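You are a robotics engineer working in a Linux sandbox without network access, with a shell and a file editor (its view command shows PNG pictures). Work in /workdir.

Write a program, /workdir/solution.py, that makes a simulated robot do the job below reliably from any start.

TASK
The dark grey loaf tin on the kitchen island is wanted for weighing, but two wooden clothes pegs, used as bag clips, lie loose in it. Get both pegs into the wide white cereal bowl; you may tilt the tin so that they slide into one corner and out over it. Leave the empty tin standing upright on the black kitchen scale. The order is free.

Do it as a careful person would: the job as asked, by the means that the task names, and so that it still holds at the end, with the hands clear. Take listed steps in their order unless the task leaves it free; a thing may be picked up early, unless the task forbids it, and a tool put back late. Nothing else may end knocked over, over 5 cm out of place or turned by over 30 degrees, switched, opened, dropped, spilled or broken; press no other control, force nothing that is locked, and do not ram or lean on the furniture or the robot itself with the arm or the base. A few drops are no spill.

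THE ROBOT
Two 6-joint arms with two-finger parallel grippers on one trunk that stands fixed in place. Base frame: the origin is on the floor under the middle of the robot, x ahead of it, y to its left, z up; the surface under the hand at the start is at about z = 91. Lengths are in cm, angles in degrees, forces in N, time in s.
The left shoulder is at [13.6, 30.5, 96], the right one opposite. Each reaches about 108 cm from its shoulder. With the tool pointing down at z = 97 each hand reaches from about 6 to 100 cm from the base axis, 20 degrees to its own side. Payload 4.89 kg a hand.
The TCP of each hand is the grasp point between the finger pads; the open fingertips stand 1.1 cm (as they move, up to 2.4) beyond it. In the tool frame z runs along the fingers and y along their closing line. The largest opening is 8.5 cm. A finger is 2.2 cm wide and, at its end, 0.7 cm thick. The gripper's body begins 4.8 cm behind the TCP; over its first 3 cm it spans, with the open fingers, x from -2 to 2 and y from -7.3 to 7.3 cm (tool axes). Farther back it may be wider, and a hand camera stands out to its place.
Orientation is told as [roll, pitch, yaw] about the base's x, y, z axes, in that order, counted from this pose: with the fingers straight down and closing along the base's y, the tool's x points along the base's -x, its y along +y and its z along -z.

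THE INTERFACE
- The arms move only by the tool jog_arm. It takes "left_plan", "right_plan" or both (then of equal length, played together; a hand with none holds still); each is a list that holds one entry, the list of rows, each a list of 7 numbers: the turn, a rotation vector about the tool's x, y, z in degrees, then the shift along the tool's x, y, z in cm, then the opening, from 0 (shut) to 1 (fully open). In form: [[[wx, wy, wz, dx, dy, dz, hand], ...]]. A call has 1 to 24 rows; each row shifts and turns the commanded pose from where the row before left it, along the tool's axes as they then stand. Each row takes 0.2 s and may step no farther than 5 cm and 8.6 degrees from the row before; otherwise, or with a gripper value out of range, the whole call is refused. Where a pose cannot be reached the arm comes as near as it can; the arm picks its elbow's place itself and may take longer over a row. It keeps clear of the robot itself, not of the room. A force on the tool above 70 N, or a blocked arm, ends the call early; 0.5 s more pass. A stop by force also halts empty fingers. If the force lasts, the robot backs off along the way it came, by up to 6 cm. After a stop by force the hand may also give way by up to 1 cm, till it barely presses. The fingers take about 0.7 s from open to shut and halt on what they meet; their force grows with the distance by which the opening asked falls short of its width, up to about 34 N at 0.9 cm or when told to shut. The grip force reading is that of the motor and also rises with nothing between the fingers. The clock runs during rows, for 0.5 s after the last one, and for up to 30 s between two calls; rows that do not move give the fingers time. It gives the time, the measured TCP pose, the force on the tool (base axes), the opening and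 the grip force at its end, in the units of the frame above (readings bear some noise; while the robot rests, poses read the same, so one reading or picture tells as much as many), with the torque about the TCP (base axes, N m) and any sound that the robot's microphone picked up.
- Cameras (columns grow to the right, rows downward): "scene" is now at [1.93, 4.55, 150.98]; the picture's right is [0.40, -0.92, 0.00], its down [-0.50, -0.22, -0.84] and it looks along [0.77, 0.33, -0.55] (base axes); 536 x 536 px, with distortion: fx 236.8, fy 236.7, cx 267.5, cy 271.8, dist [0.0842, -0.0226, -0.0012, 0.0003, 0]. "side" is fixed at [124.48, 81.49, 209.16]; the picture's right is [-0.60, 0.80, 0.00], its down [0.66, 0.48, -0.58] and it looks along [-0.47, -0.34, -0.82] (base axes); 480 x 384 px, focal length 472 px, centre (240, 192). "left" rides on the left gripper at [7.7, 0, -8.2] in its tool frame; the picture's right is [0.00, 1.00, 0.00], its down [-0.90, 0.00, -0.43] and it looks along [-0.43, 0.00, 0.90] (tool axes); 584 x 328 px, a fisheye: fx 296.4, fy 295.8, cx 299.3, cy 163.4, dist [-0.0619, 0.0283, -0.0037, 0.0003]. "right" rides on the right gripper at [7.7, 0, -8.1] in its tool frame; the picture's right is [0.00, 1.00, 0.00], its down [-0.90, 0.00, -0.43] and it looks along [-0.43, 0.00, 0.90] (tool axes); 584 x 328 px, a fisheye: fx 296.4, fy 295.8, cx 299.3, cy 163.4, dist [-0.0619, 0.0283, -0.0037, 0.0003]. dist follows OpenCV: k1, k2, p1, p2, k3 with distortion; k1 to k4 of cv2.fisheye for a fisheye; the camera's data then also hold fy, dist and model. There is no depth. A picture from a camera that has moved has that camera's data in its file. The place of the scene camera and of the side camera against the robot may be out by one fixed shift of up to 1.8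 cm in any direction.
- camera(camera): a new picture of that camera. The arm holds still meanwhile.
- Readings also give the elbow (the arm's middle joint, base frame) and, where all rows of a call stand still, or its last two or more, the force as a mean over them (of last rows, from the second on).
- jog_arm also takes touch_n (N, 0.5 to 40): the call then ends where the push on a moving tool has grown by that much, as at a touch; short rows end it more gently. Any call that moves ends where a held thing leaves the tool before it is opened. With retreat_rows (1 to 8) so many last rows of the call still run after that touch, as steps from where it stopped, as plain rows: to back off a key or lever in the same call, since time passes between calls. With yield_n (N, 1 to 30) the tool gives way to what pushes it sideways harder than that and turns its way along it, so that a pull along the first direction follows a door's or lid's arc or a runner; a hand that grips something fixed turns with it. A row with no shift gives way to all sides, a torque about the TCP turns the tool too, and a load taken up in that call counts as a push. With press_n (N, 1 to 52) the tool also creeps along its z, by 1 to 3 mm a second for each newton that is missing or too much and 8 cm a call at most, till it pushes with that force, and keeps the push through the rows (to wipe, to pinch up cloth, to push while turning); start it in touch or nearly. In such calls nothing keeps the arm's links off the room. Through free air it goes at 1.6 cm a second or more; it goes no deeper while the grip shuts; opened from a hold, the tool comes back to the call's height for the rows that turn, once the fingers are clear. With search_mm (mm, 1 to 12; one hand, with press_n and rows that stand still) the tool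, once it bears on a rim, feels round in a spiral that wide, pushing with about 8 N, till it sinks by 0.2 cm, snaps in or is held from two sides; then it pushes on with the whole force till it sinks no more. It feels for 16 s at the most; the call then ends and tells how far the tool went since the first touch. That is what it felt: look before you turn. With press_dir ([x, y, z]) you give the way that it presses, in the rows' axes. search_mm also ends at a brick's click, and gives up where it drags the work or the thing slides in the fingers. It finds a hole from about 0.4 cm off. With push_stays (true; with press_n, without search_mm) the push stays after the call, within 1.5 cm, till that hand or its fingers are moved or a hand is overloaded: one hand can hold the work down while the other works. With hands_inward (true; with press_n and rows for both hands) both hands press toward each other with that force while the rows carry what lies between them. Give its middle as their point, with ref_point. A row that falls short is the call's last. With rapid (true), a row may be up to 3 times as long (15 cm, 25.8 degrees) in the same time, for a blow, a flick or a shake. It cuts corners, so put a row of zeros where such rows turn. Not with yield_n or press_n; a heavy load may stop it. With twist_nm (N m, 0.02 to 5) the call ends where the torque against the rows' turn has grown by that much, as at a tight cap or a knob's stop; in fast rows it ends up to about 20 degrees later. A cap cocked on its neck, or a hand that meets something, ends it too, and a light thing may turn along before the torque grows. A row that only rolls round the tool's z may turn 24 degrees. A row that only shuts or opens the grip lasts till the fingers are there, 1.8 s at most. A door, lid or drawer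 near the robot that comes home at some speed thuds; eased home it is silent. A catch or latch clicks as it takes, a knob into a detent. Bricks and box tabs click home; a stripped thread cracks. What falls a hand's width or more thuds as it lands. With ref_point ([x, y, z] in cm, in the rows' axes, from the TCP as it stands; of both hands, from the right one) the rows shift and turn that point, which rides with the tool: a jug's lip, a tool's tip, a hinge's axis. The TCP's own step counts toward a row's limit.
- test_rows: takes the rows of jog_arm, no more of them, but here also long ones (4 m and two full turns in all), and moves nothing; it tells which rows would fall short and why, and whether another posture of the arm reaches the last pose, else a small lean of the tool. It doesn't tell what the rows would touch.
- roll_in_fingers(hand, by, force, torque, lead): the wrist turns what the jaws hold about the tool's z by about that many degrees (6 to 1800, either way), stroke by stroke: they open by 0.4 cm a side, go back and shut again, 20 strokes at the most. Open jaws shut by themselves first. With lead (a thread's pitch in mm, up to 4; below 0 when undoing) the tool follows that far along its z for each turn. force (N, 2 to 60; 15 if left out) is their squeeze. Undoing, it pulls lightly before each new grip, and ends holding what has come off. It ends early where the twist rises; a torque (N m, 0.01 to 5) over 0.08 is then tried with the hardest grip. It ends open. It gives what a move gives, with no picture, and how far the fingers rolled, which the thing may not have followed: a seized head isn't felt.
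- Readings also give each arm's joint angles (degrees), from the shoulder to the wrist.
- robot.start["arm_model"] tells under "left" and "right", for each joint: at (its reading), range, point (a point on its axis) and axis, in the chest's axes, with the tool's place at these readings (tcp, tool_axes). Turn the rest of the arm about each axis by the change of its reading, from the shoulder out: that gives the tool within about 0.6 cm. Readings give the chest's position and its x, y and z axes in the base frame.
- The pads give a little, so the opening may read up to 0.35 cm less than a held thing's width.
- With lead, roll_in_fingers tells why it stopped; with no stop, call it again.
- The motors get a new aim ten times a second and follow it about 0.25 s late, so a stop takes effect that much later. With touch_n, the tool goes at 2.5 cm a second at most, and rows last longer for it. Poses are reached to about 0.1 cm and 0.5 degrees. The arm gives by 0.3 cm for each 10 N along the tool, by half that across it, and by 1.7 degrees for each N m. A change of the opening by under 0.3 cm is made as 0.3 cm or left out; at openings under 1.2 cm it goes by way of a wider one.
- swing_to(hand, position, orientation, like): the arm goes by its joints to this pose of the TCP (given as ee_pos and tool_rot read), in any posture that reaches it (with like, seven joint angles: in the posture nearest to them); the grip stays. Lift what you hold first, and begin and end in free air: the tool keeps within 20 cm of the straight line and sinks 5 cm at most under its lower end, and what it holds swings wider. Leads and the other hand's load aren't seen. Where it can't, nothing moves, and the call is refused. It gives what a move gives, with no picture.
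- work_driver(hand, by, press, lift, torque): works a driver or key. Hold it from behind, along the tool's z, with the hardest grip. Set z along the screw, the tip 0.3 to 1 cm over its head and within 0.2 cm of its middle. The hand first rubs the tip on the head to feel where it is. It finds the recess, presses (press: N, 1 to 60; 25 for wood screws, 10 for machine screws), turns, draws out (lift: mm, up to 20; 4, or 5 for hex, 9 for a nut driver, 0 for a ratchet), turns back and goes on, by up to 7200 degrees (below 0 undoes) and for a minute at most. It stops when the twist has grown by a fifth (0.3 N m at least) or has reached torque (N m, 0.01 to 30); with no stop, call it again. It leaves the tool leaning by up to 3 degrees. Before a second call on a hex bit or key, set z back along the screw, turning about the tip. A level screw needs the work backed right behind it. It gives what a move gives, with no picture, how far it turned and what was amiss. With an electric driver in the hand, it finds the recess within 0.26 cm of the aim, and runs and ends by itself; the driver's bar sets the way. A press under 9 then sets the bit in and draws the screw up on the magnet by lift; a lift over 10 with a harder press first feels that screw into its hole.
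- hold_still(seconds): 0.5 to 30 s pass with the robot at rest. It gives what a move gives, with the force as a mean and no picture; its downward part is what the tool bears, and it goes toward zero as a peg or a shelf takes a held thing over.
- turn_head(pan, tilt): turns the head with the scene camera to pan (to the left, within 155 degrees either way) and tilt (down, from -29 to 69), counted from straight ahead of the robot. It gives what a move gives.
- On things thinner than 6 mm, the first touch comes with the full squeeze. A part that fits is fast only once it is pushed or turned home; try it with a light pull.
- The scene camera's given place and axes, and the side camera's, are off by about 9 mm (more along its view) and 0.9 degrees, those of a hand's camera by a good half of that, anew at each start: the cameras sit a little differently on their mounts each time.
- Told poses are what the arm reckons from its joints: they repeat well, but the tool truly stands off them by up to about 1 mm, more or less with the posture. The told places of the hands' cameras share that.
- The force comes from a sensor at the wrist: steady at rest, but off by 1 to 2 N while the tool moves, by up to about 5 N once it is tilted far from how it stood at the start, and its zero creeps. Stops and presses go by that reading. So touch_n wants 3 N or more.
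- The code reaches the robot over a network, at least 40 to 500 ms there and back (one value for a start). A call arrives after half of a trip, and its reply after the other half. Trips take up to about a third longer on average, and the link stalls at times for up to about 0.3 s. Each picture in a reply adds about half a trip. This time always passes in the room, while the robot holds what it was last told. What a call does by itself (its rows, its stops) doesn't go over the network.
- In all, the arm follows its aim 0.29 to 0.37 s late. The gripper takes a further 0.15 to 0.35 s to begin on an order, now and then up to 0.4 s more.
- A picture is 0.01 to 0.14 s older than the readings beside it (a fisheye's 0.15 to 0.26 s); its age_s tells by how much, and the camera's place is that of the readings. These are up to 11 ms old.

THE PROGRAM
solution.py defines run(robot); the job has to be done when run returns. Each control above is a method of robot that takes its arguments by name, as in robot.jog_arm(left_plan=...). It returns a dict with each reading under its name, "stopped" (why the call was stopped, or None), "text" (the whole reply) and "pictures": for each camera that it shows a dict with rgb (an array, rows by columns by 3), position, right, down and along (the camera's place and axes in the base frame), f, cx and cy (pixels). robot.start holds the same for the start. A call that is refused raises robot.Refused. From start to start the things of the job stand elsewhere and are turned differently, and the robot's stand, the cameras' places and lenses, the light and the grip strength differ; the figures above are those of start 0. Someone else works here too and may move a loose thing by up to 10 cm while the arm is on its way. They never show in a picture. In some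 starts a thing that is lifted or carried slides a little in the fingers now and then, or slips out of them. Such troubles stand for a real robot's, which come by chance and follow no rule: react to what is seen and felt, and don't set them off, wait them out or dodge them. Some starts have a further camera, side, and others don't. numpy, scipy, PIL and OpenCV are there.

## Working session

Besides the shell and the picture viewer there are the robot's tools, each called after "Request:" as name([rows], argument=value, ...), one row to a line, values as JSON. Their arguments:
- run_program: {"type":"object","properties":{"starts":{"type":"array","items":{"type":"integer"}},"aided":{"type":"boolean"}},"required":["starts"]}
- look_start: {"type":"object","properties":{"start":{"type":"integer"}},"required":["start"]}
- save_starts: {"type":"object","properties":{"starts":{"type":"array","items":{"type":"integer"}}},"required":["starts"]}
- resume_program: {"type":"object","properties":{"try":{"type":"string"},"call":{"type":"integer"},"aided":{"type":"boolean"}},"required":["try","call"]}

Start 0 reads:
t: 0.0
left_ee_pos: [40.3, 48.46, 120.8]
left_tool_rot: [0.1, 0.0, 0.0]
left_ft_force: [0.0, 0.0, 0.0]
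left_moment: [0.0, 0.0, 0.0]
left_opening: 8.5
left_gripper_force: 0.0
left_joint angles: [-33.2, -21.9, 0.0, 97.8, 76.0, 90.0, -33.2]
left_elbow: [-6.91, 32.69, 135.41]
right_ee_pos: [38.79, -0.28, 123.18]
right_tool_rot: [0.0, 0.0, 0.0]
right_ft_force: [0.0, 0.0, 0.0]
right_moment: [0.0, 0.0, 0.0]
right_opening: 8.5
right_gripper_force: 0.1
right_joint angles: [37.2, 4.3, 0.0, 72.4, 76.7, 90.0, 37.2]
right_elbow: [8.1, -39.51, 138.4]
chest position: [0.01, -0.01, 95.98]
chest axes: [[1.0, 0.0, 0.0], [0.0, 1.0, 0.0], [0.0, 0.0, 1.0]]
head pan, tilt: [23.4, 33.2]
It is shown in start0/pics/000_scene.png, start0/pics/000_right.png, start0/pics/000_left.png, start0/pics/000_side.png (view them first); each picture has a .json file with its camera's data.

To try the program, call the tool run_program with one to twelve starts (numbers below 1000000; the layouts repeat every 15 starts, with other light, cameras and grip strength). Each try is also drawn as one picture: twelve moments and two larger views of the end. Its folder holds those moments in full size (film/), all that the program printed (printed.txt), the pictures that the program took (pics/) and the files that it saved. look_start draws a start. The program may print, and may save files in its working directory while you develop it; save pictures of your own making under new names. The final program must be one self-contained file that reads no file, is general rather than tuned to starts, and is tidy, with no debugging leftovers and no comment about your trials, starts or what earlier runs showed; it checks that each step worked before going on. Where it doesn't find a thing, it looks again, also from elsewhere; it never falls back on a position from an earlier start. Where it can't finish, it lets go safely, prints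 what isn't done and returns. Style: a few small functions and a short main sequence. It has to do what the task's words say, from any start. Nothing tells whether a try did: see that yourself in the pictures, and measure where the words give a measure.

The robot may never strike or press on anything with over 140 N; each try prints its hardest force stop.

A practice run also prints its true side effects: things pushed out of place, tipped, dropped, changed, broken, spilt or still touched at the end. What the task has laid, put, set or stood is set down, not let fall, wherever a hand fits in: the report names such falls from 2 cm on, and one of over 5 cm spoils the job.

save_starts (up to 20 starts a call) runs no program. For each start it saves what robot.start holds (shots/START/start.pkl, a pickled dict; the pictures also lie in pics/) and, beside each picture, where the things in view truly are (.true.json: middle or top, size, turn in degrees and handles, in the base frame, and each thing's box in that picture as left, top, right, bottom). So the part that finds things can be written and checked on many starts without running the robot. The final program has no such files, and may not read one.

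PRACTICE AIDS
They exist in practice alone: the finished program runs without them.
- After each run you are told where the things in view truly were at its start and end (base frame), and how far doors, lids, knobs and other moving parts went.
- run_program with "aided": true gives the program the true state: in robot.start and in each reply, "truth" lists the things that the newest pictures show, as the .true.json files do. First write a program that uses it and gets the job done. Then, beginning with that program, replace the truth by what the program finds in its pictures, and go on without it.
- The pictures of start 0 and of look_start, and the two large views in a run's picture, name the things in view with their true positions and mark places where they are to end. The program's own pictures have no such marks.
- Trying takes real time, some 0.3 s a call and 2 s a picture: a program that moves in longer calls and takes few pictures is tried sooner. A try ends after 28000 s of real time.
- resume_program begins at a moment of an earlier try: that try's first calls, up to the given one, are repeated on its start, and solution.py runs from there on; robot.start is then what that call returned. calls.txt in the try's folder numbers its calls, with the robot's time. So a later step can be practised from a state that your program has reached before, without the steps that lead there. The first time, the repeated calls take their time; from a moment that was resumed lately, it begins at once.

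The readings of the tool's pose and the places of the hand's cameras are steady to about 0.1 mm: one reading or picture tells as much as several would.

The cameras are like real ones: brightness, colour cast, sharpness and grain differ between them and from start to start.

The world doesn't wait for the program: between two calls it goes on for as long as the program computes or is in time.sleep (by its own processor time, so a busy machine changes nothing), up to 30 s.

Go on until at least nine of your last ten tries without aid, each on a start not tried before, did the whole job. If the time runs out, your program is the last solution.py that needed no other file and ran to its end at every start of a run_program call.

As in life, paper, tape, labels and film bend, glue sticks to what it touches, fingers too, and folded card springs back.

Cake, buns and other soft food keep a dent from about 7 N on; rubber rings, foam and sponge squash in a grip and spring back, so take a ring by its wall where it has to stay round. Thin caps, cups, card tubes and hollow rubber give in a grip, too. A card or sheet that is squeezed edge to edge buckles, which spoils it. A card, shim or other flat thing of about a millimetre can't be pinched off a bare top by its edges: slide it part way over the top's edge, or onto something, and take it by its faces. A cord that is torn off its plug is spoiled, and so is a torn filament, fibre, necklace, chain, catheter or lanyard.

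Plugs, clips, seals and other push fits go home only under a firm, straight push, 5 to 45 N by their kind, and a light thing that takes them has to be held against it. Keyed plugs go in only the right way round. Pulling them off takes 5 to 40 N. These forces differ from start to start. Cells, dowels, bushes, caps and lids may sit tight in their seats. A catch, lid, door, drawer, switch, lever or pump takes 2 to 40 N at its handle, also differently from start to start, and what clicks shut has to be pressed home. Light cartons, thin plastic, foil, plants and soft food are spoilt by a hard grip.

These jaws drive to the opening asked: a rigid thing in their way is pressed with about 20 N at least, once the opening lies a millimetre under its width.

```bash
cd /workdir; ls -laR . | head -50; for f in start0/pics/*.json; do echo $f; cat $f; echo; done
```

```text
.:
total 16
drwxr-xr-x  4 agent agent 4096 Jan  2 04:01 .
drwxr-xr-x 22 root  root  4096 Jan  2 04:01 ..
drwxr-xr-x  2 agent agent 4096 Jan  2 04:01 pics
drwxr-xr-x  3 agent agent 4096 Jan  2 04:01 start0

./pics:
total 8
drwxr-xr-x 2 agent agent 4096 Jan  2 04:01 .
drwxr-xr-x 4 agent agent 4096 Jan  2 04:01 ..

./start0:
total 12
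drwxr-xr-x 3 agent agent 4096 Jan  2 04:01 .
drwxr-xr-x 4 agent agent 4096 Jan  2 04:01 ..
drwxr-xr-x 2 agent agent 4096 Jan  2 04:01 pics

./start0/pics:
total 1480
drwxr-xr-x 2 agent agent   4096 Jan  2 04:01 .
drwxr-xr-x 3 agent agent   4096 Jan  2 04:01 ..
-rw-r--r-- 1 agent agent    270 Jan  1  1970 000_left.json
-rw-r--r-- 1 agent agent 317008 Jan  1  1970 000_left.png
-rw-r--r-- 1 agent agent    268 Jan  1  1970 000_right.json
-rw-r--r-- 1 agent agent 335722 Jan  1  1970 000_right.png
-rw-r--r-- 1 agent agent    271 Jan  1  1970 000_scene.json
-rw-r--r-- 1 agent agent 481666 Jan  1  1970 000_scene.png
-rw-r--r-- 1 agent agent    196 Jan  1  1970 000_side.json
-rw-r--r-- 1 agent agent 349381 Jan  1  1970 000_side.png
start0/pics/000_left.json
{"position": [32.56, 48.52, 128.97], "right": [0.0001, 1.0, -0.0002], "down": [0.902, -0.0001, 0.4319], "along": [0.4319, -0.0002, -0.902], "f": 296.4, "cx": 299.3, "cy": 163.4, "fy": 295.8, "dist": [-0.0619, 0.0283, -0.0037, 0.0003], "model": "fisheye", "age_s": 0.227}
start0/pics/000_right.json
{"position": [31.1, -0.26, 131.31], "right": [-0.0006, 1.0, -0.0013], "down": [0.902, 0.001, 0.4318], "along": [0.4318, -0.0009, -0.902], "f": 296.4, "cx": 299.3, "cy": 163.4, "fy": 295.8, "dist": [-0.0619, 0.0283, -0.0037, 0.0003], "model": "fisheye", "age_s": 0.163}
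start0/pics/000_scene.json
{"position": [1.93, 4.55, 150.98], "right": [0.3966, -0.918, 0.0], "down": [-0.5024, -0.2171, -0.8369], "along": [0.7683, 0.332, -0.5473], "f": 236.8, "cx": 267.5, "cy": 271.8, "fy": 236.7, "dist": [0.0842, -0.0226, -0.0012, 0.0003, 0], "model": "radial", "age_s": 0.041}
start0/pics/000_side.json
{"position": [124.48, 81.49, 209.16], "right": [-0.5951, 0.8037, 0.0], "down": [0.6551, 0.485, -0.5793], "along": [-0.4656, -0.3447, -0.8151], "f": 472.0, "cx": 240.0, "cy": 192.0, "age_s": 0.047}
```

View /workdir/start0/pics/000_scene.png

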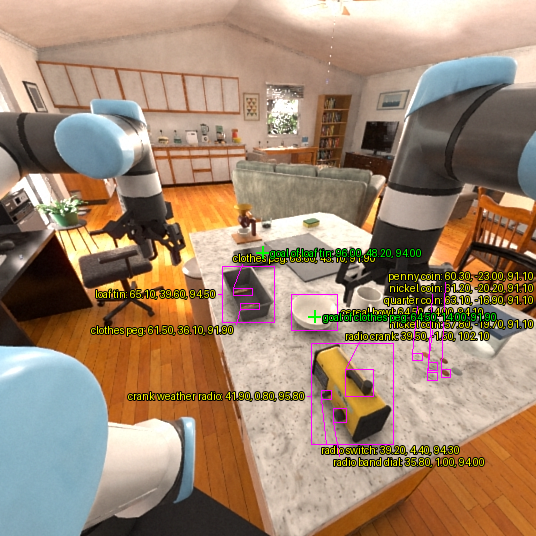

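View /workdir/start0/pics/000_right.png

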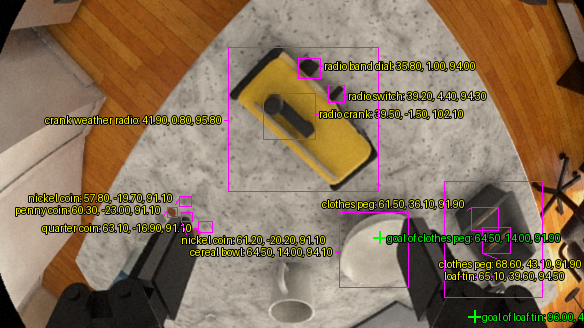

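View /workdir/start0/pics/000_left.png

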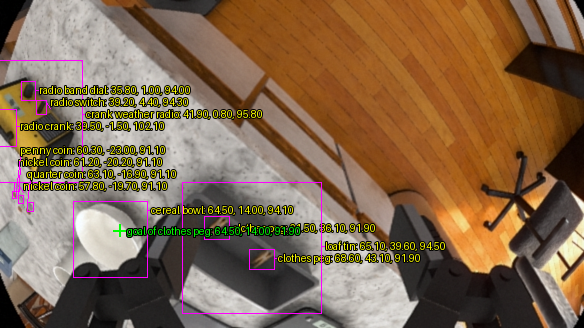

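View /workdir/start0/pics/000_side.png

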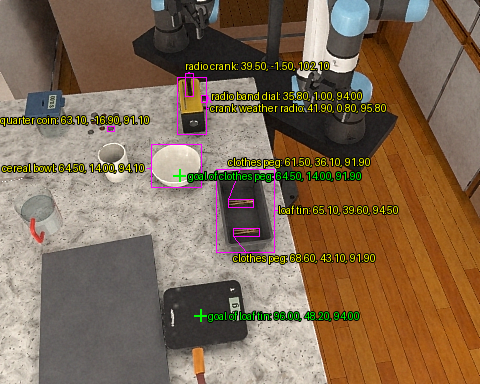

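Request:
save_starts(starts=[0,1,2,3,4,5,6,7,8,9,10,11,12,13,14,15,16,17,18,19])

```text
shots/0: start.pkl, pics/000_scene.true.json, pics/000_right.true.json, pics/000_left.true.json, pics/000_side.true.json
shots/1: start.pkl, pics/000_scene.true.json, pics/000_right.true.json, pics/000_left.true.json, pics/000_side.true.json
shots/2: start.pkl, pics/000_scene.true.json, pics/000_right.true.json, pics/000_left.true.json, pics/000_side.true.json
shots/3: start.pkl, pics/000_scene.true.json, pics/000_right.true.json, pics/000_left.true.json, pics/000_side.true.json
shots/4: start.pkl, pics/000_scene.true.json, pics/000_right.true.json, pics/000_left.true.json, pics/000_side.true.json
shots/5: start.pkl, pics/000_scene.true.json, pics/000_right.true.json, pics/000_left.true.json, pics/000_side.true.json
shots/6: start.pkl, pics/000_scene.true.json, pics/000_right.true.json, pics/000_left.true.json, pics/000_side.true.json
shots/7: start.pkl, pics/000_scene.true.json, pics/000_right.true.json, pics/000_left.true.json, pics/000_side.true.json
shots/8: start.pkl, pics/000_scene.true.json, pics/000_right.true.json, pics/000_left.true.json, pics/000_side.true.json
shots/9: start.pkl, pics/000_scene.true.json, pics/000_right.true.json, pics/000_left.true.json, pics/000_side.true.json
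shots/10: start.pkl, pics/000_scene.true.json, pics/000_right.true.json, pics/000_left.true.json, pics/000_side.true.json
shots/11: start.pkl, pics/000_scene.true.json, pics/000_right.true.json, pics/000_left.true.json, pics/000_side.true.json
shots/12: start.pkl, pics/000_scene.true.json, pics/000_right.true.json, pics/000_left.true.json, pics/000_side.true.json
shots/13: start.pkl, pics/000_scene.true.json, pics/000_right.true.json, pics/000_left.true.json, pics/000_side.true.json
shots/14: start.pkl, pics/000_scene.true.json, pics/000_right.true.json, pics/000_left.true.json, pics/000_side.true.json
shots/15: start.pkl, pics/000_scene.true.json, pics/000_right.true.json, pics/000_left.true.json, pics/000_side.true.json
shots/16: start.pkl, pics/000_scene.true.json, pics/000_right.true.json, pics/000_left.true.json, pics/000_side.true.json
shots/17: start.pkl, pics/000_scene.true.json, pics/000_right.true.json, pics/000_left.true.json, pics/000_side.true.json
shots/18: start.pkl, pics/000_scene.true.json, pics/000_right.true.json, pics/000_left.true.json, pics/000_side.true.json
shots/19: start.pkl, pics/000_scene.true.json, pics/000_right.true.json, pics/000_left.true.json, pics/000_side.true.json
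```

```bash
cd /workdir; ls -R shots | head -40; nproc; free -g; python3 -c "import cv2, scipy, numpy, sys; print(cv2.__version__, scipy.__version__, numpy.__version__, sys.version)"; pip list 2>/dev/null
```

```text
shots:
0
1
10
11
12
13
14
15
16
17
18
19
2
3
4
5
6
7
8
9

shots/0:
pics
start.pkl

shots/0/pics:
000_left.json
000_left.png
000_left.true.json
000_right.json
000_right.png
000_right.true.json
000_scene.json
000_scene.png
000_scene.true.json
000_side.json
000_side.png
000_side.true.json

2
               total        used        free      shared  buff/cache   available
Mem:               3           0           3           0           0           3
Swap:              0           0           0
4.12.0 1.16.1 2.3.5 3.13.15 (main, Aug  5 2026, 12:25:43) [GCC 15.3.0]
```

```bash
cd /workdir; cat shots/0/pics/000_scene.true.json; echo; python3 -c "
import pickle
s=pickle.load(open('shots/0/start.pkl','rb'))
for k,v in s.items():
    if k=='pictures':
        for c,p in v.items(): print(c,{a:(b if a!='rgb' else b.shape) for a,b in p.items()})
    else: print(k,':',v)
"
```

```text
{"time_s": 0.0, "things": [{"name": "clothes peg", "centre": [61.5, 36.1, 91.9], "size": [7.2, 1.2, 1.0], "yaw": 135.0, "tilt": 0, "foot_top_z": [91.4, 92.4], "box": [240, 303, 259, 309]}, {"name": "cereal bowl", "centre": [64.5, 14.0, 94.1], "size": [15.0, 14.3, 6.1], "yaw": -60.0, "tilt": 0, "foot_top_z": [91.0, 97.1], "box": [291, 294, 337, 330]}, {"name": "clothes peg", "centre": [68.6, 43.1, 91.9], "size": [7.2, 1.2, 1.0], "yaw": 135.0, "tilt": 0, "foot_top_z": [91.4, 92.4], "box": [233, 288, 252, 295]}, {"name": "loaf tin", "centre": [65.1, 39.6, 94.5], "size": [25.0, 13.0, 7.0], "yaw": -135.0, "tilt": 0, "foot_top_z": [91.0, 98.0], "box": [222, 266, 274, 322]}, {"name": "kitchen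 scale pan", "top": [96.0, 48.2, 94.0], "size": [13.6, 12.0], "yaw": -135.0}, {"name": "radio crank", "centre": [39.5, -1.5, 102.1], "handles": [[38.3, -2.7, 103.1]], "moves": "turns", "axis": [0.0, 0.0, -1.0], "pivot": [41.7, 0.7, 101.0], "now": -0.0, "shut_open": [0.0, 360.0], "box": [345, 369, 373, 396]}, {"name": "crank weather radio", "centre": [41.9, 0.8, 95.8], "size": [18.0, 7.4, 9.7], "yaw": -135.0, "tilt": 0, "foot_top_z": [91.0, 100.6], "box": [311, 343, 393, 444]}, {"name": "radio switch", "centre": [39.2, 4.4, 94.3], "handles": [[38.5, 5.0, 94.0]], "moves": "turns", "axis": [0.71, 0.71, 0.0], "pivot": [39.8, 3.7, 94.5], "now": -0.0, "shut_open": [0.0, 30.0], "box": [321, 390, 331, 399]}, {"name": "radio band dial", "centre": [35.8, 1.0, 94.0], "handles": [[35.6, 1.2, 94.0]], "moves": "turns", "axis": [0.71, -0.71, 0.0], "pivot": [36.4, 0.4, 94.0], "now": 0.0, "shut_open": [0.0, 120.0], "box": [333, 408, 346, 422]}, {"name": "nickel coin", "centre": [57.8, -19.7, 91.1], "size": [2.1, 2.1, 0.2], "yaw": -137.0, "tilt": 0, "foot_top_z": [91.0, 91.2], "box": [427, 372, 437, 380]}, {"name": "quarter coin", "centre": [63.1, -16.9, 91.1], "size": [2.4, 2.4, 0.2], "yaw": 136.0, "tilt": 0, "foot_top_z": [91.0, 91.2], "box": [412, 353, 422, 360]}, {"name": "nickel coin", "centre": [61.2, -20.2, 91.1], "size": [2.1, 2.1, 0.2], "yaw": 117.0, "tilt": 0, "foot_top_z": [91.0, 91.2], "box": [428, 362, 437, 370]}, {"name": "penny coin", "centre": [60.3, -23.0, 91.1], "size": [1.9, 1.9, 0.2], "yaw": 155.0, "tilt": 0, "foot_top_z": [91.0, 91.2], "box": [441, 369, 450, 377]}]}
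stopped : None
text : t: 0.0
left_ee_pos: [40.3, 48.46, 120.8]
left_tool_rot: [0.1, 0.0, 0.0]
left_ft_force: [0.0, 0.0, 0.0]
left_moment: [0.0, 0.0, 0.0]
left_opening: 8.5
left_gripper_force: 0.0
left_joint angles: [-33.2, -21.9, 0.0, 97.8, 76.0, 90.0, -33.2]
left_elbow: [-6.91, 32.69, 135.41]
right_ee_pos: [38.79, -0.28, 123.18]
right_tool_rot: [0.0, 0.0, 0.0]
right_ft_force: [0.0, 0.0, 0.0]
right_moment: [0.0, 0.0, 0.0]
right_opening: 8.5
right_gripper_force: 0.1
right_joint angles: [37.2, 4.3, 0.0, 72.4, 76.7, 90.0, 37.2]
right_elbow: [8.1, -39.51, 138.4]
chest position: [0.01, -0.01, 95.98]
chest axes: [[1.0, 0.0, 0.0], [0.0, 1.0, 0.0], [0.0, 0.0, 1.0]]
head pan, tilt: [23.4, 33.2]
t : 0.0
left_ee_pos : [40.3, 48.46, 120.8]
left_tool_rot : [0.1, 0.0, 0.0]
left_ft_force : [0.0, 0.0, 0.0]
left_moment : [0.0, 0.0, 0.0]
left_opening : 8.5
left_gripper_force : 0.0
left_joint angles : [-33.2, -21.9, 0.0, 97.8, 76.0, 90.0, -33.2]
left_elbow : [-6.91, 32.69, 135.41]
right_ee_pos : [38.79, -0.28, 123.18]
right_tool_rot : [0.0, 0.0, 0.0]
right_ft_force : [0.0, 0.0, 0.0]
right_moment : [0.0, 0.0, 0.0]
right_opening : 8.5
right_gripper_force : 0.1
right_joint angles : [37.2, 4.3, 0.0, 72.4, 76.7, 90.0, 37.2]
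right_elbow : [8.1, -39.51, 138.4]
chest position : [0.01, -0.01, 95.98]
chest axes : [[1.0, 0.0, 0.0], [0.0, 1.0, 0.0], [0.0, 0.0, 1.0]]
head pan, tilt : [23.4, 33.2]
scene {'position': array([  1.93,   4.55, 150.98]), 'right': array([ 0.3966, -0.918 ,  0.    ]), 'down': array([-0.5024, -0.2171, -0.8369]), 'along': array([ 0.7683,  0.332 , -0.5473]), 'f': 236.8, 'cx': 267.5, 'cy': 271.8, 'fy': 236.7, 'dist': array([ 0.0842, -0.0226, -0.0012,  0.0003,  0.    ]), 'model': 'radial', 'age_s': 0.041, 'rgb': (536, 536, 3)}
right {'position': array([ 31.1 ,  -0.26, 131.31]), 'right': array([-6.0e-04,  1.0e+00, -1.3e-03]), 'down': array([0.902 , 0.001 , 0.4318]), 'along': array([ 4.318e-01, -9.000e-04, -9.020e-01]), 'f': 296.4, 'cx': 299.3, 'cy': 163.4, 'fy': 295.8, 'dist': array([-0.0619,  0.0283, -0.0037,  0.0003]), 'model': 'fisheye', 'age_s': 0.163, 'rgb': (328, 584, 3)}
left {'position': array([ 32.56,  48.52, 128.97]), 'right': array([ 1.e-04,  1.e+00, -2.e-04]), 'down': array([ 9.020e-01, -1.000e-04,  4.319e-01]), 'along': array([ 4.319e-01, -2.000e-04, -9.020e-01]), 'f': 296.4, 'cx': 299.3, 'cy': 163.4, 'fy': 295.8, 'dist': array([-0.0619,  0.0283, -0.0037,  0.0003]), 'model': 'fisheye', 'age_s': 0.227, 'rgb': (328, 584, 3)}
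side {'position': array([124.48,  81.49, 209.16]), 'right': array([-0.5951,  0.8037,  0.    ]), 'down': array([ 0.6551,  0.485 , -0.5793]), 'along': array([-0.4656, -0.3447, -0.8151]), 'f': 472.0, 'cx': 240.0, 'cy': 192.0, 'age_s': 0.047, 'rgb': (384, 480, 3)}
arm_model : {'left': {'at': [-33.21, -21.86, 0.0, 97.76, 75.97, 90.04, -33.24], 'range': [[-170.0, 170.0], [-95.0, 112.0], [0.0, 0.0], [2.0, 164.0], [-66.0, 273.0], [-170.0, 170.0], [-175.0, 175.0]], 'point': [[6.0, 42.0, 0.0], [13.56, 30.45, 0.0], [13.56, 30.45, 0.0], [-6.85, 32.75, 39.45], [24.95, 53.57, 48.99], [31.91, 42.95, 48.99], [40.29, 48.44, 39.01]], 'axis': [[0.0, 0.0, -1.0], [-0.5478, 0.8366, 0.0], [0.0, 0.0, 0.0], [-0.5478, 0.8366, 0.0], [0.5478, -0.8366, 0.0], [0.8366, 0.5478, 0.0013], [-0.0008, -0.0012, 1.0]], 'slides': [False, False, False, False, False, False, False], 'tcp': [40.3, 48.46, 24.8], 'tool_axes': [[-1.0, 0.0005, -0.0008], [0.0005, 1.0, 0.0012], [0.0008, 0.0012, -1.0]]}, 'right': {'at': [37.2, 4.29, 0.0, 72.43, 76.75, 90.01, 37.19], 'range': [[-170.0, 170.0], [-95.0, 112.0], [0.0, 0.0], [2.0, 164.0], [-66.0, 273.0], [-170.0, 170.0], [-175.0, 175.0]], 'point': [[6.0, -42.0, 0.0], [-2.34, -31.01, 0.0], [-2.34, -31.01, 0.0], [8.11, -39.52, 42.38], [38.5, -16.45, 51.38], [30.82, -6.33, 51.38], [38.79, -0.29, 41.38]], 'axis': [[0.0, 0.0, 1.0], [-0.6047, 0.7965, 0.0], [0.0, 0.0, 0.0], [-0.6047, 0.7965, 0.0], [0.6047, -0.7965, 0.0], [-0.7965, -0.6047, -0.0004], [0.0004, 0.0001, -1.0]], 'slides': [False, False, False, False, False, False, False], 'tcp': [38.8, -0.28, 27.18], 'tool_axes': [[-1.0, -0.0003, -0.0004], [-0.0003, 1.0, 0.0001], [0.0004, 0.0001, -1.0]]}}
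```

```bash
cd /workdir; cat > ov.py <<'E'
import pickle, json, glob, numpy as np, cv2, sys
for s in range(20):
    st=pickle.load(open(f'shots/{s}/start.pkl','rb'))
    T={}
    for f in glob.glob(f'shots/{s}/pics/*.true.json'):
        for t in json.load(open(f))['things']:
            key=(t['name'],tuple(t.get('centre',t.get('top',[]))))
            T[key]=t
    print('---',s,st['left_ee_pos'],st['left_tool_rot'],st['right_ee_pos'],st['right_tool_rot'],st['head pan, tilt'],st['chest position'])
    oth=[]
    for (n,c),t in sorted(T.items()):
        if any(k in n for k in ['peg','tin','bowl','scale']):
            print('   ',n,c,t.get('size'),t.get('yaw'),t.get('tilt'),t.get('foot_top_z'))
        else: oth.append(n)
    print('    others',set(oth))
E
python3 ov.py
```

```text
--- 0 [40.3, 48.46, 120.8] [0.1, 0.0, 0.0] [38.79, -0.28, 123.18] [0.0, 0.0, 0.0] [23.4, 33.2] [0.01, -0.01, 95.98]
    cereal bowl (64.5, 14.0, 94.1) [15.0, 14.3, 6.1] -60.0 0 [91.0, 97.1]
    clothes peg (61.5, 36.1, 91.9) [7.2, 1.2, 1.0] 135.0 0 [91.4, 92.4]
    clothes peg (68.6, 43.1, 91.9) [7.2, 1.2, 1.0] 135.0 0 [91.4, 92.4]
    kitchen scale pan (96.0, 48.2, 94.0) [13.6, 12.0] -135.0 None None
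    loaf tin (65.1, 39.6, 94.5) [25.0, 13.0, 7.0] -135.0 0 [91.0, 98.0]
    others {'radio crank', 'quarter coin', 'radio band dial', 'penny coin', 'radio switch', 'crank weather radio', 'nickel coin'}
--- 1 [52.6, 53.22, 118.46] [-0.1, 0.1, -0.1] [38.82, 0.77, 125.57] [0.0, 0.0, 0.0] [4.3, 43.0] [0.0, -0.02, 96.0]
    cereal bowl (73.4, 6.6, 94.1) [15.0, 14.3, 6.1] 124.0 0 [91.0, 97.1]
    clothes peg (70.6, 27.0, 91.9) [7.2, 1.2, 1.0] 135.0 0 [91.4, 92.4]
    clothes peg (77.6, 34.1, 91.9) [7.2, 1.2, 1.0] 135.0 0 [91.4, 92.4]
    kitchen scale pan (105.1, 39.2, 94.0) [13.6, 12.0] -135.0 None None
    loaf tin (74.1, 30.5, 94.5) [25.0, 13.0, 7.0] -135.0 0 [91.0, 98.0]
    others {'radio switch', 'radio crank', 'crank weather radio', 'radio band dial'}
--- 2 [37.6, 41.57, 118.31] [0.0, 0.0, 0.0] [38.67, -2.12, 125.34] [0.0, 0.0, 0.1] [9.6, 49.1] [0.0, -0.01, 96.01]
    cereal bowl (47.2, 16.2, 94.1) [15.0, 14.3, 6.1] -28.0 0 [91.0, 97.1]
    clothes peg (70.2, 34.4, 91.9) [7.2, 1.2, 1.0] 135.0 0 [91.4, 92.4]
    clothes peg (77.3, 41.5, 91.9) [7.2, 1.2, 1.0] 135.0 0 [91.4, 92.4]
    kitchen scale pan (104.7, 46.6, 94.0) [13.6, 12.0] -135.0 None None
    loaf tin (73.8, 38.0, 94.5) [25.0, 13.0, 7.0] -135.0 0 [91.0, 98.0]
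    others {'radio crank', 'quarter coin', 'radio band dial', 'penny coin', 'radio switch', 'crank weather radio', 'nickel coin'}
--- 3 [38.9, 40.35, 128.12] [-0.1, -0.1, 0.2] [38.34, -6.3, 125.61] [0.0, 0.0, 0.0] [6.7, 33.5] [-0.0, -0.01, 95.99]
    cereal bowl (65.0, 7.3, 94.1) [15.0, 14.3, 6.1] -40.0 0 [91.0, 97.1]
    clothes peg (73.4, 24.2, 91.9) [7.2, 1.2, 1.0] 135.0 0 [91.4, 92.4]
    clothes peg (80.5, 31.3, 91.9) [7.2, 1.2, 1.0] 135.0 0 [91.4, 92.4]
    kitchen scale pan (107.9, 36.3, 94.0) [13.6, 12.0] -135.0 None None
    loaf tin (76.9, 27.7, 94.5) [25.0, 13.0, 7.0] -135.0 0 [91.0, 98.0]
    others {'radio crank', 'quarter coin', 'radio band dial', 'penny coin', 'radio switch', 'crank weather radio', 'nickel coin'}
--- 4 [44.0, 47.88, 123.18] [0.0, 0.0, -0.1] [38.78, 0.83, 127.12] [0.0, -0.1, 0.0] [25.6, 38.7] [0.01, 0.01, 96.02]
    cereal bowl (56.0, 14.7, 94.1) [15.0, 14.3, 6.1] 135.0 0 [91.0, 97.1]
    clothes peg (59.5, 38.0, 91.9) [7.2, 1.2, 1.0] 135.0 0 [91.4, 92.4]
    clothes peg (66.6, 45.1, 91.9) [7.2, 1.2, 1.0] 135.0 0 [91.4, 92.4]
    kitchen scale pan (94.0, 50.2, 94.0) [13.6, 12.0] -135.0 None None
    loaf tin (63.1, 41.6, 94.5) [25.0, 13.0, 7.0] -135.0 0 [91.0, 98.0]
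    others {'radio switch', 'radio crank', 'crank weather radio', 'radio band dial'}
--- 5 [45.92, 32.08, 124.42] [0.0, -0.1, 0.1] [38.56, -5.21, 120.83] [-0.1, -0.1, 0.0] [12.7, 40.3] [0.0, -0.01, 95.99]
    cereal bowl (67.5, 4.7, 94.1) [15.0, 14.3, 6.1] 50.0 0 [91.0, 97.1]
    clothes peg (73.5, 24.0, 91.9) [7.2, 1.2, 1.0] 135.0 0 [91.4, 92.4]
    clothes peg (80.6, 31.1, 91.9) [7.2, 1.2, 1.0] 135.0 0 [91.4, 92.4]
    kitchen scale pan (108.0, 36.2, 94.0) [13.6, 12.0] -135.0 None None
    loaf tin (77.1, 27.6, 94.5) [25.0, 13.0, 7.0] -135.0 0 [91.0, 98.0]
    others {'radio switch', 'radio crank', 'crank weather radio', 'radio band dial'}
--- 6 [45.0, 33.38, 120.1] [0.0, 0.0, 0.0] [38.55, -4.55, 124.3] [-0.1, 0.0, 0.1] [4.2, 36.8] [0.01, 0.0, 96.0]
    cereal bowl (66.5, 2.6, 94.1) [15.0, 14.3, 6.1] -125.0 0 [91.0, 97.1]
    clothes peg (71.2, 23.1, 91.9) [7.2, 1.2, 1.0] 135.0 0 [91.4, 92.4]
    clothes peg (78.3, 30.2, 91.9) [7.2, 1.2, 1.0] 135.0 0 [91.4, 92.4]
    kitchen scale pan (105.7, 35.3, 94.0) [13.6, 12.0] -135.0 None None
    loaf tin (74.7, 26.7, 94.5) [25.0, 13.0, 7.0] -135.0 0 [91.0, 98.0]
    others {'radio switch', 'radio crank', 'crank weather radio', 'radio band dial'}
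--- 7 [45.38, 32.89, 120.83] [0.0, 0.0, 0.0] [38.84, -1.13, 127.19] [0.1, 0.0, -0.1] [8.6, 37.2] [0.0, -0.01, 96.0]
    cereal bowl (81.0, 5.4, 94.1) [15.0, 14.3, 6.1] -135.0 0 [91.0, 97.1]
    clothes peg (71.8, 23.7, 91.9) [7.2, 1.2, 1.0] 135.0 0 [91.4, 92.4]
    clothes peg (78.8, 30.8, 91.9) [7.2, 1.2, 1.0] 135.0 0 [91.4, 92.4]
    kitchen scale pan (106.3, 35.8, 94.0) [13.6, 12.0] -135.0 None None
    loaf tin (75.3, 27.2, 94.5) [25.0, 13.0, 7.0] -135.0 0 [91.0, 98.0]
    others {'radio switch', 'radio crank', 'crank weather radio', 'radio band dial'}
--- 8 [34.86, 51.75, 118.9] [0.0, 0.0, 0.1] [38.12, 7.12, 122.62] [0.0, 0.0, 0.0] [30.3, 40.4] [0.01, 0.0, 96.02]
    cereal bowl (52.4, 11.2, 94.1) [15.0, 14.3, 6.1] 135.0 0 [91.0, 97.1]
    clothes peg (55.9, 34.6, 91.9) [7.2, 1.2, 1.0] 135.0 0 [91.4, 92.4]
    clothes peg (63.0, 41.6, 91.9) [7.2, 1.2, 1.0] 135.0 0 [91.4, 92.4]
    kitchen scale pan (90.4, 46.7, 94.0) [13.6, 12.0] -135.0 None None
    loaf tin (59.5, 38.1, 94.5) [25.0, 13.0, 7.0] -135.0 0 [91.0, 98.0]
    others {'radio crank', 'mug', 'radio band dial', 'radio switch', 'crank weather radio'}
--- 9 [41.27, 53.08, 122.82] [0.1, -0.1, 0.0] [38.69, 2.66, 121.06] [0.1, 0.1, 0.0] [19.9, 41.5] [-0.01, -0.0, 96.01]
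    cereal bowl (59.5, 10.0, 94.1) [15.0, 14.3, 6.1] 44.0 0 [91.0, 97.1]
    clothes peg (60.7, 36.8, 91.9) [7.2, 1.2, 1.0] 135.0 0 [91.4, 92.4]
    clothes peg (67.8, 43.9, 91.9) [7.2, 1.2, 1.0] 135.0 0 [91.4, 92.4]
    kitchen scale pan (95.2, 49.0, 94.0) [13.6, 12.0] -135.0 None None
    loaf tin (64.3, 40.4, 94.5) [25.0, 13.0, 7.0] -135.0 0 [91.0, 98.0]
    others {'radio crank', 'mug', 'radio band dial', 'radio switch', 'crank weather radio'}
--- 10 [49.74, 62.68, 122.21] [0.0, 0.0, 0.0] [38.77, 1.82, 123.04] [-0.1, 0.0, 0.1] [17.0, 40.5] [0.01, 0.0, 96.0]
    cereal bowl (60.7, 10.7, 94.1) [15.0, 14.3, 6.1] 39.0 0 [91.0, 97.1]
    clothes peg (65.8, 31.7, 91.9) [7.2, 1.2, 1.0] 135.0 0 [91.4, 92.4]
    clothes peg (72.9, 38.8, 91.9) [7.2, 1.2, 1.0] 135.0 0 [91.4, 92.4]
    kitchen scale pan (100.3, 43.9, 94.0) [13.6, 12.0] -135.0 None None
    loaf tin (69.4, 35.3, 94.5) [25.0, 13.0, 7.0] -135.0 0 [91.0, 98.0]
    others {'radio switch', 'radio crank', 'crank weather radio', 'radio band dial'}
--- 11 [46.12, 48.99, 123.77] [0.1, 0.0, 0.0] [38.74, 2.29, 121.49] [0.0, 0.0, 0.0] [15.0, 34.6] [0.01, 0.01, 96.01]
    cereal bowl (69.4, 6.4, 94.1) [15.0, 14.3, 6.1] -136.0 0 [91.0, 97.1]
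    clothes peg (70.1, 34.5, 91.9) [7.2, 1.2, 1.0] 135.0 0 [91.4, 92.4]
    clothes peg (77.2, 41.6, 91.9) [7.2, 1.2, 1.0] 135.0 0 [91.4, 92.4]
    kitchen scale pan (104.7, 46.7, 94.0) [13.6, 12.0] -135.0 None None
    loaf tin (73.7, 38.0, 94.5) [25.0, 13.0, 7.0] -135.0 0 [91.0, 98.0]
    others {'radio switch', 'radio crank', 'crank weather radio', 'radio band dial'}
--- 12 [46.56, 31.21, 120.31] [0.0, 0.0, 0.0] [38.21, -6.34, 128.63] [0.0, 0.0, 0.0] [4.5, 42.1] [-0.01, 0.0, 95.99]
    cereal bowl (64.6, 7.8, 94.1) [15.0, 14.3, 6.1] -140.0 0 [91.0, 97.1]
    clothes peg (76.9, 20.6, 91.9) [7.2, 1.2, 1.0] 135.0 0 [91.4, 92.4]
    clothes peg (84.0, 27.7, 91.9) [7.2, 1.2, 1.0] 135.0 0 [91.4, 92.4]
    kitchen scale pan (111.4, 32.8, 94.0) [13.6, 12.0] -135.0 None None
    loaf tin (80.5, 24.2, 94.5) [25.0, 13.0, 7.0] -135.0 0 [91.0, 98.0]
    others {'radio switch', 'radio crank', 'crank weather radio', 'radio band dial'}
--- 13 [41.95, 50.44, 122.09] [0.0, 0.0, 0.0] [38.64, 3.43, 120.95] [0.1, 0.1, 0.0] [24.8, 39.9] [-0.01, -0.01, 96.0]
    cereal bowl (61.1, 9.6, 94.1) [15.0, 14.3, 6.1] 135.0 0 [91.0, 97.1]
    clothes peg (64.6, 33.0, 91.9) [7.2, 1.2, 1.0] 135.0 0 [91.4, 92.4]
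    clothes peg (71.7, 40.0, 91.9) [7.2, 1.2, 1.0] 135.0 0 [91.4, 92.4]
    kitchen scale pan (99.1, 45.1, 94.0) [13.6, 12.0] -135.0 None None
    loaf tin (68.2, 36.5, 94.5) [25.0, 13.0, 7.0] -135.0 0 [91.0, 98.0]
    others {'radio switch', 'radio crank', 'crank weather radio', 'radio band dial'}
--- 14 [40.46, 38.76, 128.89] [0.0, 0.0, 0.0] [38.79, 0.3, 126.55] [0.0, -0.1, 0.0] [19.5, 43.5] [-0.01, -0.0, 96.0]
    cereal bowl (74.1, 3.7, 94.1) [15.0, 14.3, 6.1] -136.0 0 [91.0, 97.1]
    clothes peg (69.9, 27.7, 91.9) [7.2, 1.2, 1.0] 135.0 0 [91.4, 92.4]
    clothes peg (76.9, 34.8, 91.9) [7.2, 1.2, 1.0] 135.0 0 [91.4, 92.4]
    kitchen scale pan (104.4, 39.9, 94.0) [13.6, 12.0] -135.0 None None
    loaf tin (73.4, 31.3, 94.5) [25.0, 13.0, 7.0] -135.0 0 [91.0, 98.0]
    others {'radio switch', 'radio crank', 'crank weather radio', 'radio band dial'}
--- 15 [43.02, 44.43, 123.5] [0.0, 0.0, 0.0] [38.77, 1.81, 122.11] [0.1, 0.1, 0.0] [26.5, 44.6] [0.01, -0.02, 95.98]
    cereal bowl (64.5, 14.0, 94.1) [15.0, 14.3, 6.1] -60.0 0 [91.0, 97.1]
    clothes peg (61.5, 36.1, 91.9) [7.2, 1.2, 1.0] 135.0 0 [91.4, 92.4]
    clothes peg (68.6, 43.1, 91.9) [7.2, 1.2, 1.0] 135.0 0 [91.4, 92.4]
    kitchen scale pan (96.0, 48.2, 94.0) [13.6, 12.0] -135.0 None None
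    loaf tin (65.1, 39.6, 94.5) [25.0, 13.0, 7.0] -135.0 0 [91.0, 98.0]
    others {'radio crank', 'quarter coin', 'mug', 'radio band dial', 'radio switch', 'crank weather radio', 'nickel coin'}
--- 16 [42.21, 36.84, 127.83] [0.0, -0.2, 0.1] [38.78, -1.41, 122.99] [0.0, 0.0, 0.0] [18.6, 44.9] [-0.01, -0.0, 96.0]
    cereal bowl (73.4, 6.6, 94.1) [15.0, 14.3, 6.1] 124.0 0 [91.0, 97.1]
    clothes peg (70.6, 27.0, 91.9) [7.2, 1.2, 1.0] 135.0 0 [91.4, 92.4]
    clothes peg (77.6, 34.1, 91.9) [7.2, 1.2, 1.0] 135.0 0 [91.4, 92.4]
    kitchen scale pan (105.1, 39.2, 94.0) [13.6, 12.0] -135.0 None None
    loaf tin (74.1, 30.5, 94.5) [25.0, 13.0, 7.0] -135.0 0 [91.0, 98.0]
    others {'radio switch', 'radio crank', 'crank weather radio', 'radio band dial'}
--- 17 [52.17, 48.1, 121.66] [0.0, 0.0, 0.0] [38.62, 3.86, 124.47] [0.0, 0.0, 0.0] [18.4, 43.0] [0.01, 0.01, 96.01]
    cereal bowl (47.2, 16.2, 94.1) [15.0, 14.3, 6.1] -28.0 0 [91.0, 97.1]
    clothes peg (70.2, 34.4, 91.9) [7.2, 1.2, 1.0] 135.0 0 [91.4, 92.4]
    clothes peg (77.3, 41.5, 91.9) [7.2, 1.2, 1.0] 135.0 0 [91.4, 92.4]
    kitchen scale pan (104.7, 46.6, 94.0) [13.6, 12.0] -135.0 None None
    loaf tin (73.8, 38.0, 94.5) [25.0, 13.0, 7.0] -135.0 0 [91.0, 98.0]
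    others {'radio crank', 'quarter coin', 'radio band dial', 'penny coin', 'radio switch', 'crank weather radio', 'nickel coin'}
--- 18 [46.43, 46.01, 118.71] [0.0, 0.1, 0.0] [38.1, -7.13, 126.76] [-0.1, 0.1, 0.0] [12.5, 42.1] [0.03, 0.02, 96.0]
    cereal bowl (65.0, 7.3, 94.1) [15.0, 14.3, 6.1] -40.0 0 [91.0, 97.1]
    clothes peg (73.4, 24.2, 91.9) [7.2, 1.2, 1.0] 135.0 0 [91.4, 92.4]
    clothes peg (80.5, 31.3, 91.9) [7.2, 1.2, 1.0] 135.0 0 [91.4, 92.4]
    kitchen scale pan (107.9, 36.3, 94.0) [13.6, 12.0] -135.0 None None
    loaf tin (76.9, 27.7, 94.5) [25.0, 13.0, 7.0] -135.0 0 [91.0, 98.0]
    others {'radio crank', 'quarter coin', 'radio band dial', 'penny coin', 'radio switch', 'crank weather radio', 'nickel coin'}
--- 19 [30.47, 47.05, 128.96] [0.0, 0.0, 0.0] [38.8, 0.1, 120.02] [0.1, 0.0, 0.1] [30.2, 42.2] [-0.0, 0.0, 96.01]
    cereal bowl (56.0, 14.7, 94.1) [15.0, 14.3, 6.1] 135.0 0 [91.0, 97.1]
    clothes peg (59.5, 38.0, 91.9) [7.2, 1.2, 1.0] 135.0 0 [91.4, 92.4]
    clothes peg (66.6, 45.1, 91.9) [7.2, 1.2, 1.0] 135.0 0 [91.4, 92.4]
    kitchen scale pan (94.0, 50.2, 94.0) [13.6, 12.0] -135.0 None None
    loaf tin (63.1, 41.6, 94.5) [25.0, 13.0, 7.0] -135.0 0 [91.0, 98.0]
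    others {'radio crank', 'mug', 'radio band dial', 'radio switch', 'crank weather radio', 'nickel coin'}
```

```bash
cd /workdir; mkdir -p v; python3 -c "
import cv2, numpy as np
for k in range(0,15,6):
    ims=[cv2.imread(f'shots/{s}/pics/000_scene.png') for s in range(k,k+6)]
    for i,im in enumerate(ims): cv2.putText(im,str(k+i),(5,25),0,1,(0,255,0),2)
    cv2.imwrite(f'v/scene{k}.png',np.vstack([np.hstack(ims[:3]),np.hstack(ims[3:])]))
ims=[cv2.imread(f'shots/{s}/pics/000_side.png') for s in range(16)]
for i,im in enumerate(ims): cv2.putText(im,str(i),(5,25),0,1,(0,255,0),2)
cv2.imwrite('v/side.png',np.vstack([np.hstack(ims[i:i+4]) for i in range(0,16,4)]))
"
```

```text
(no output)
```

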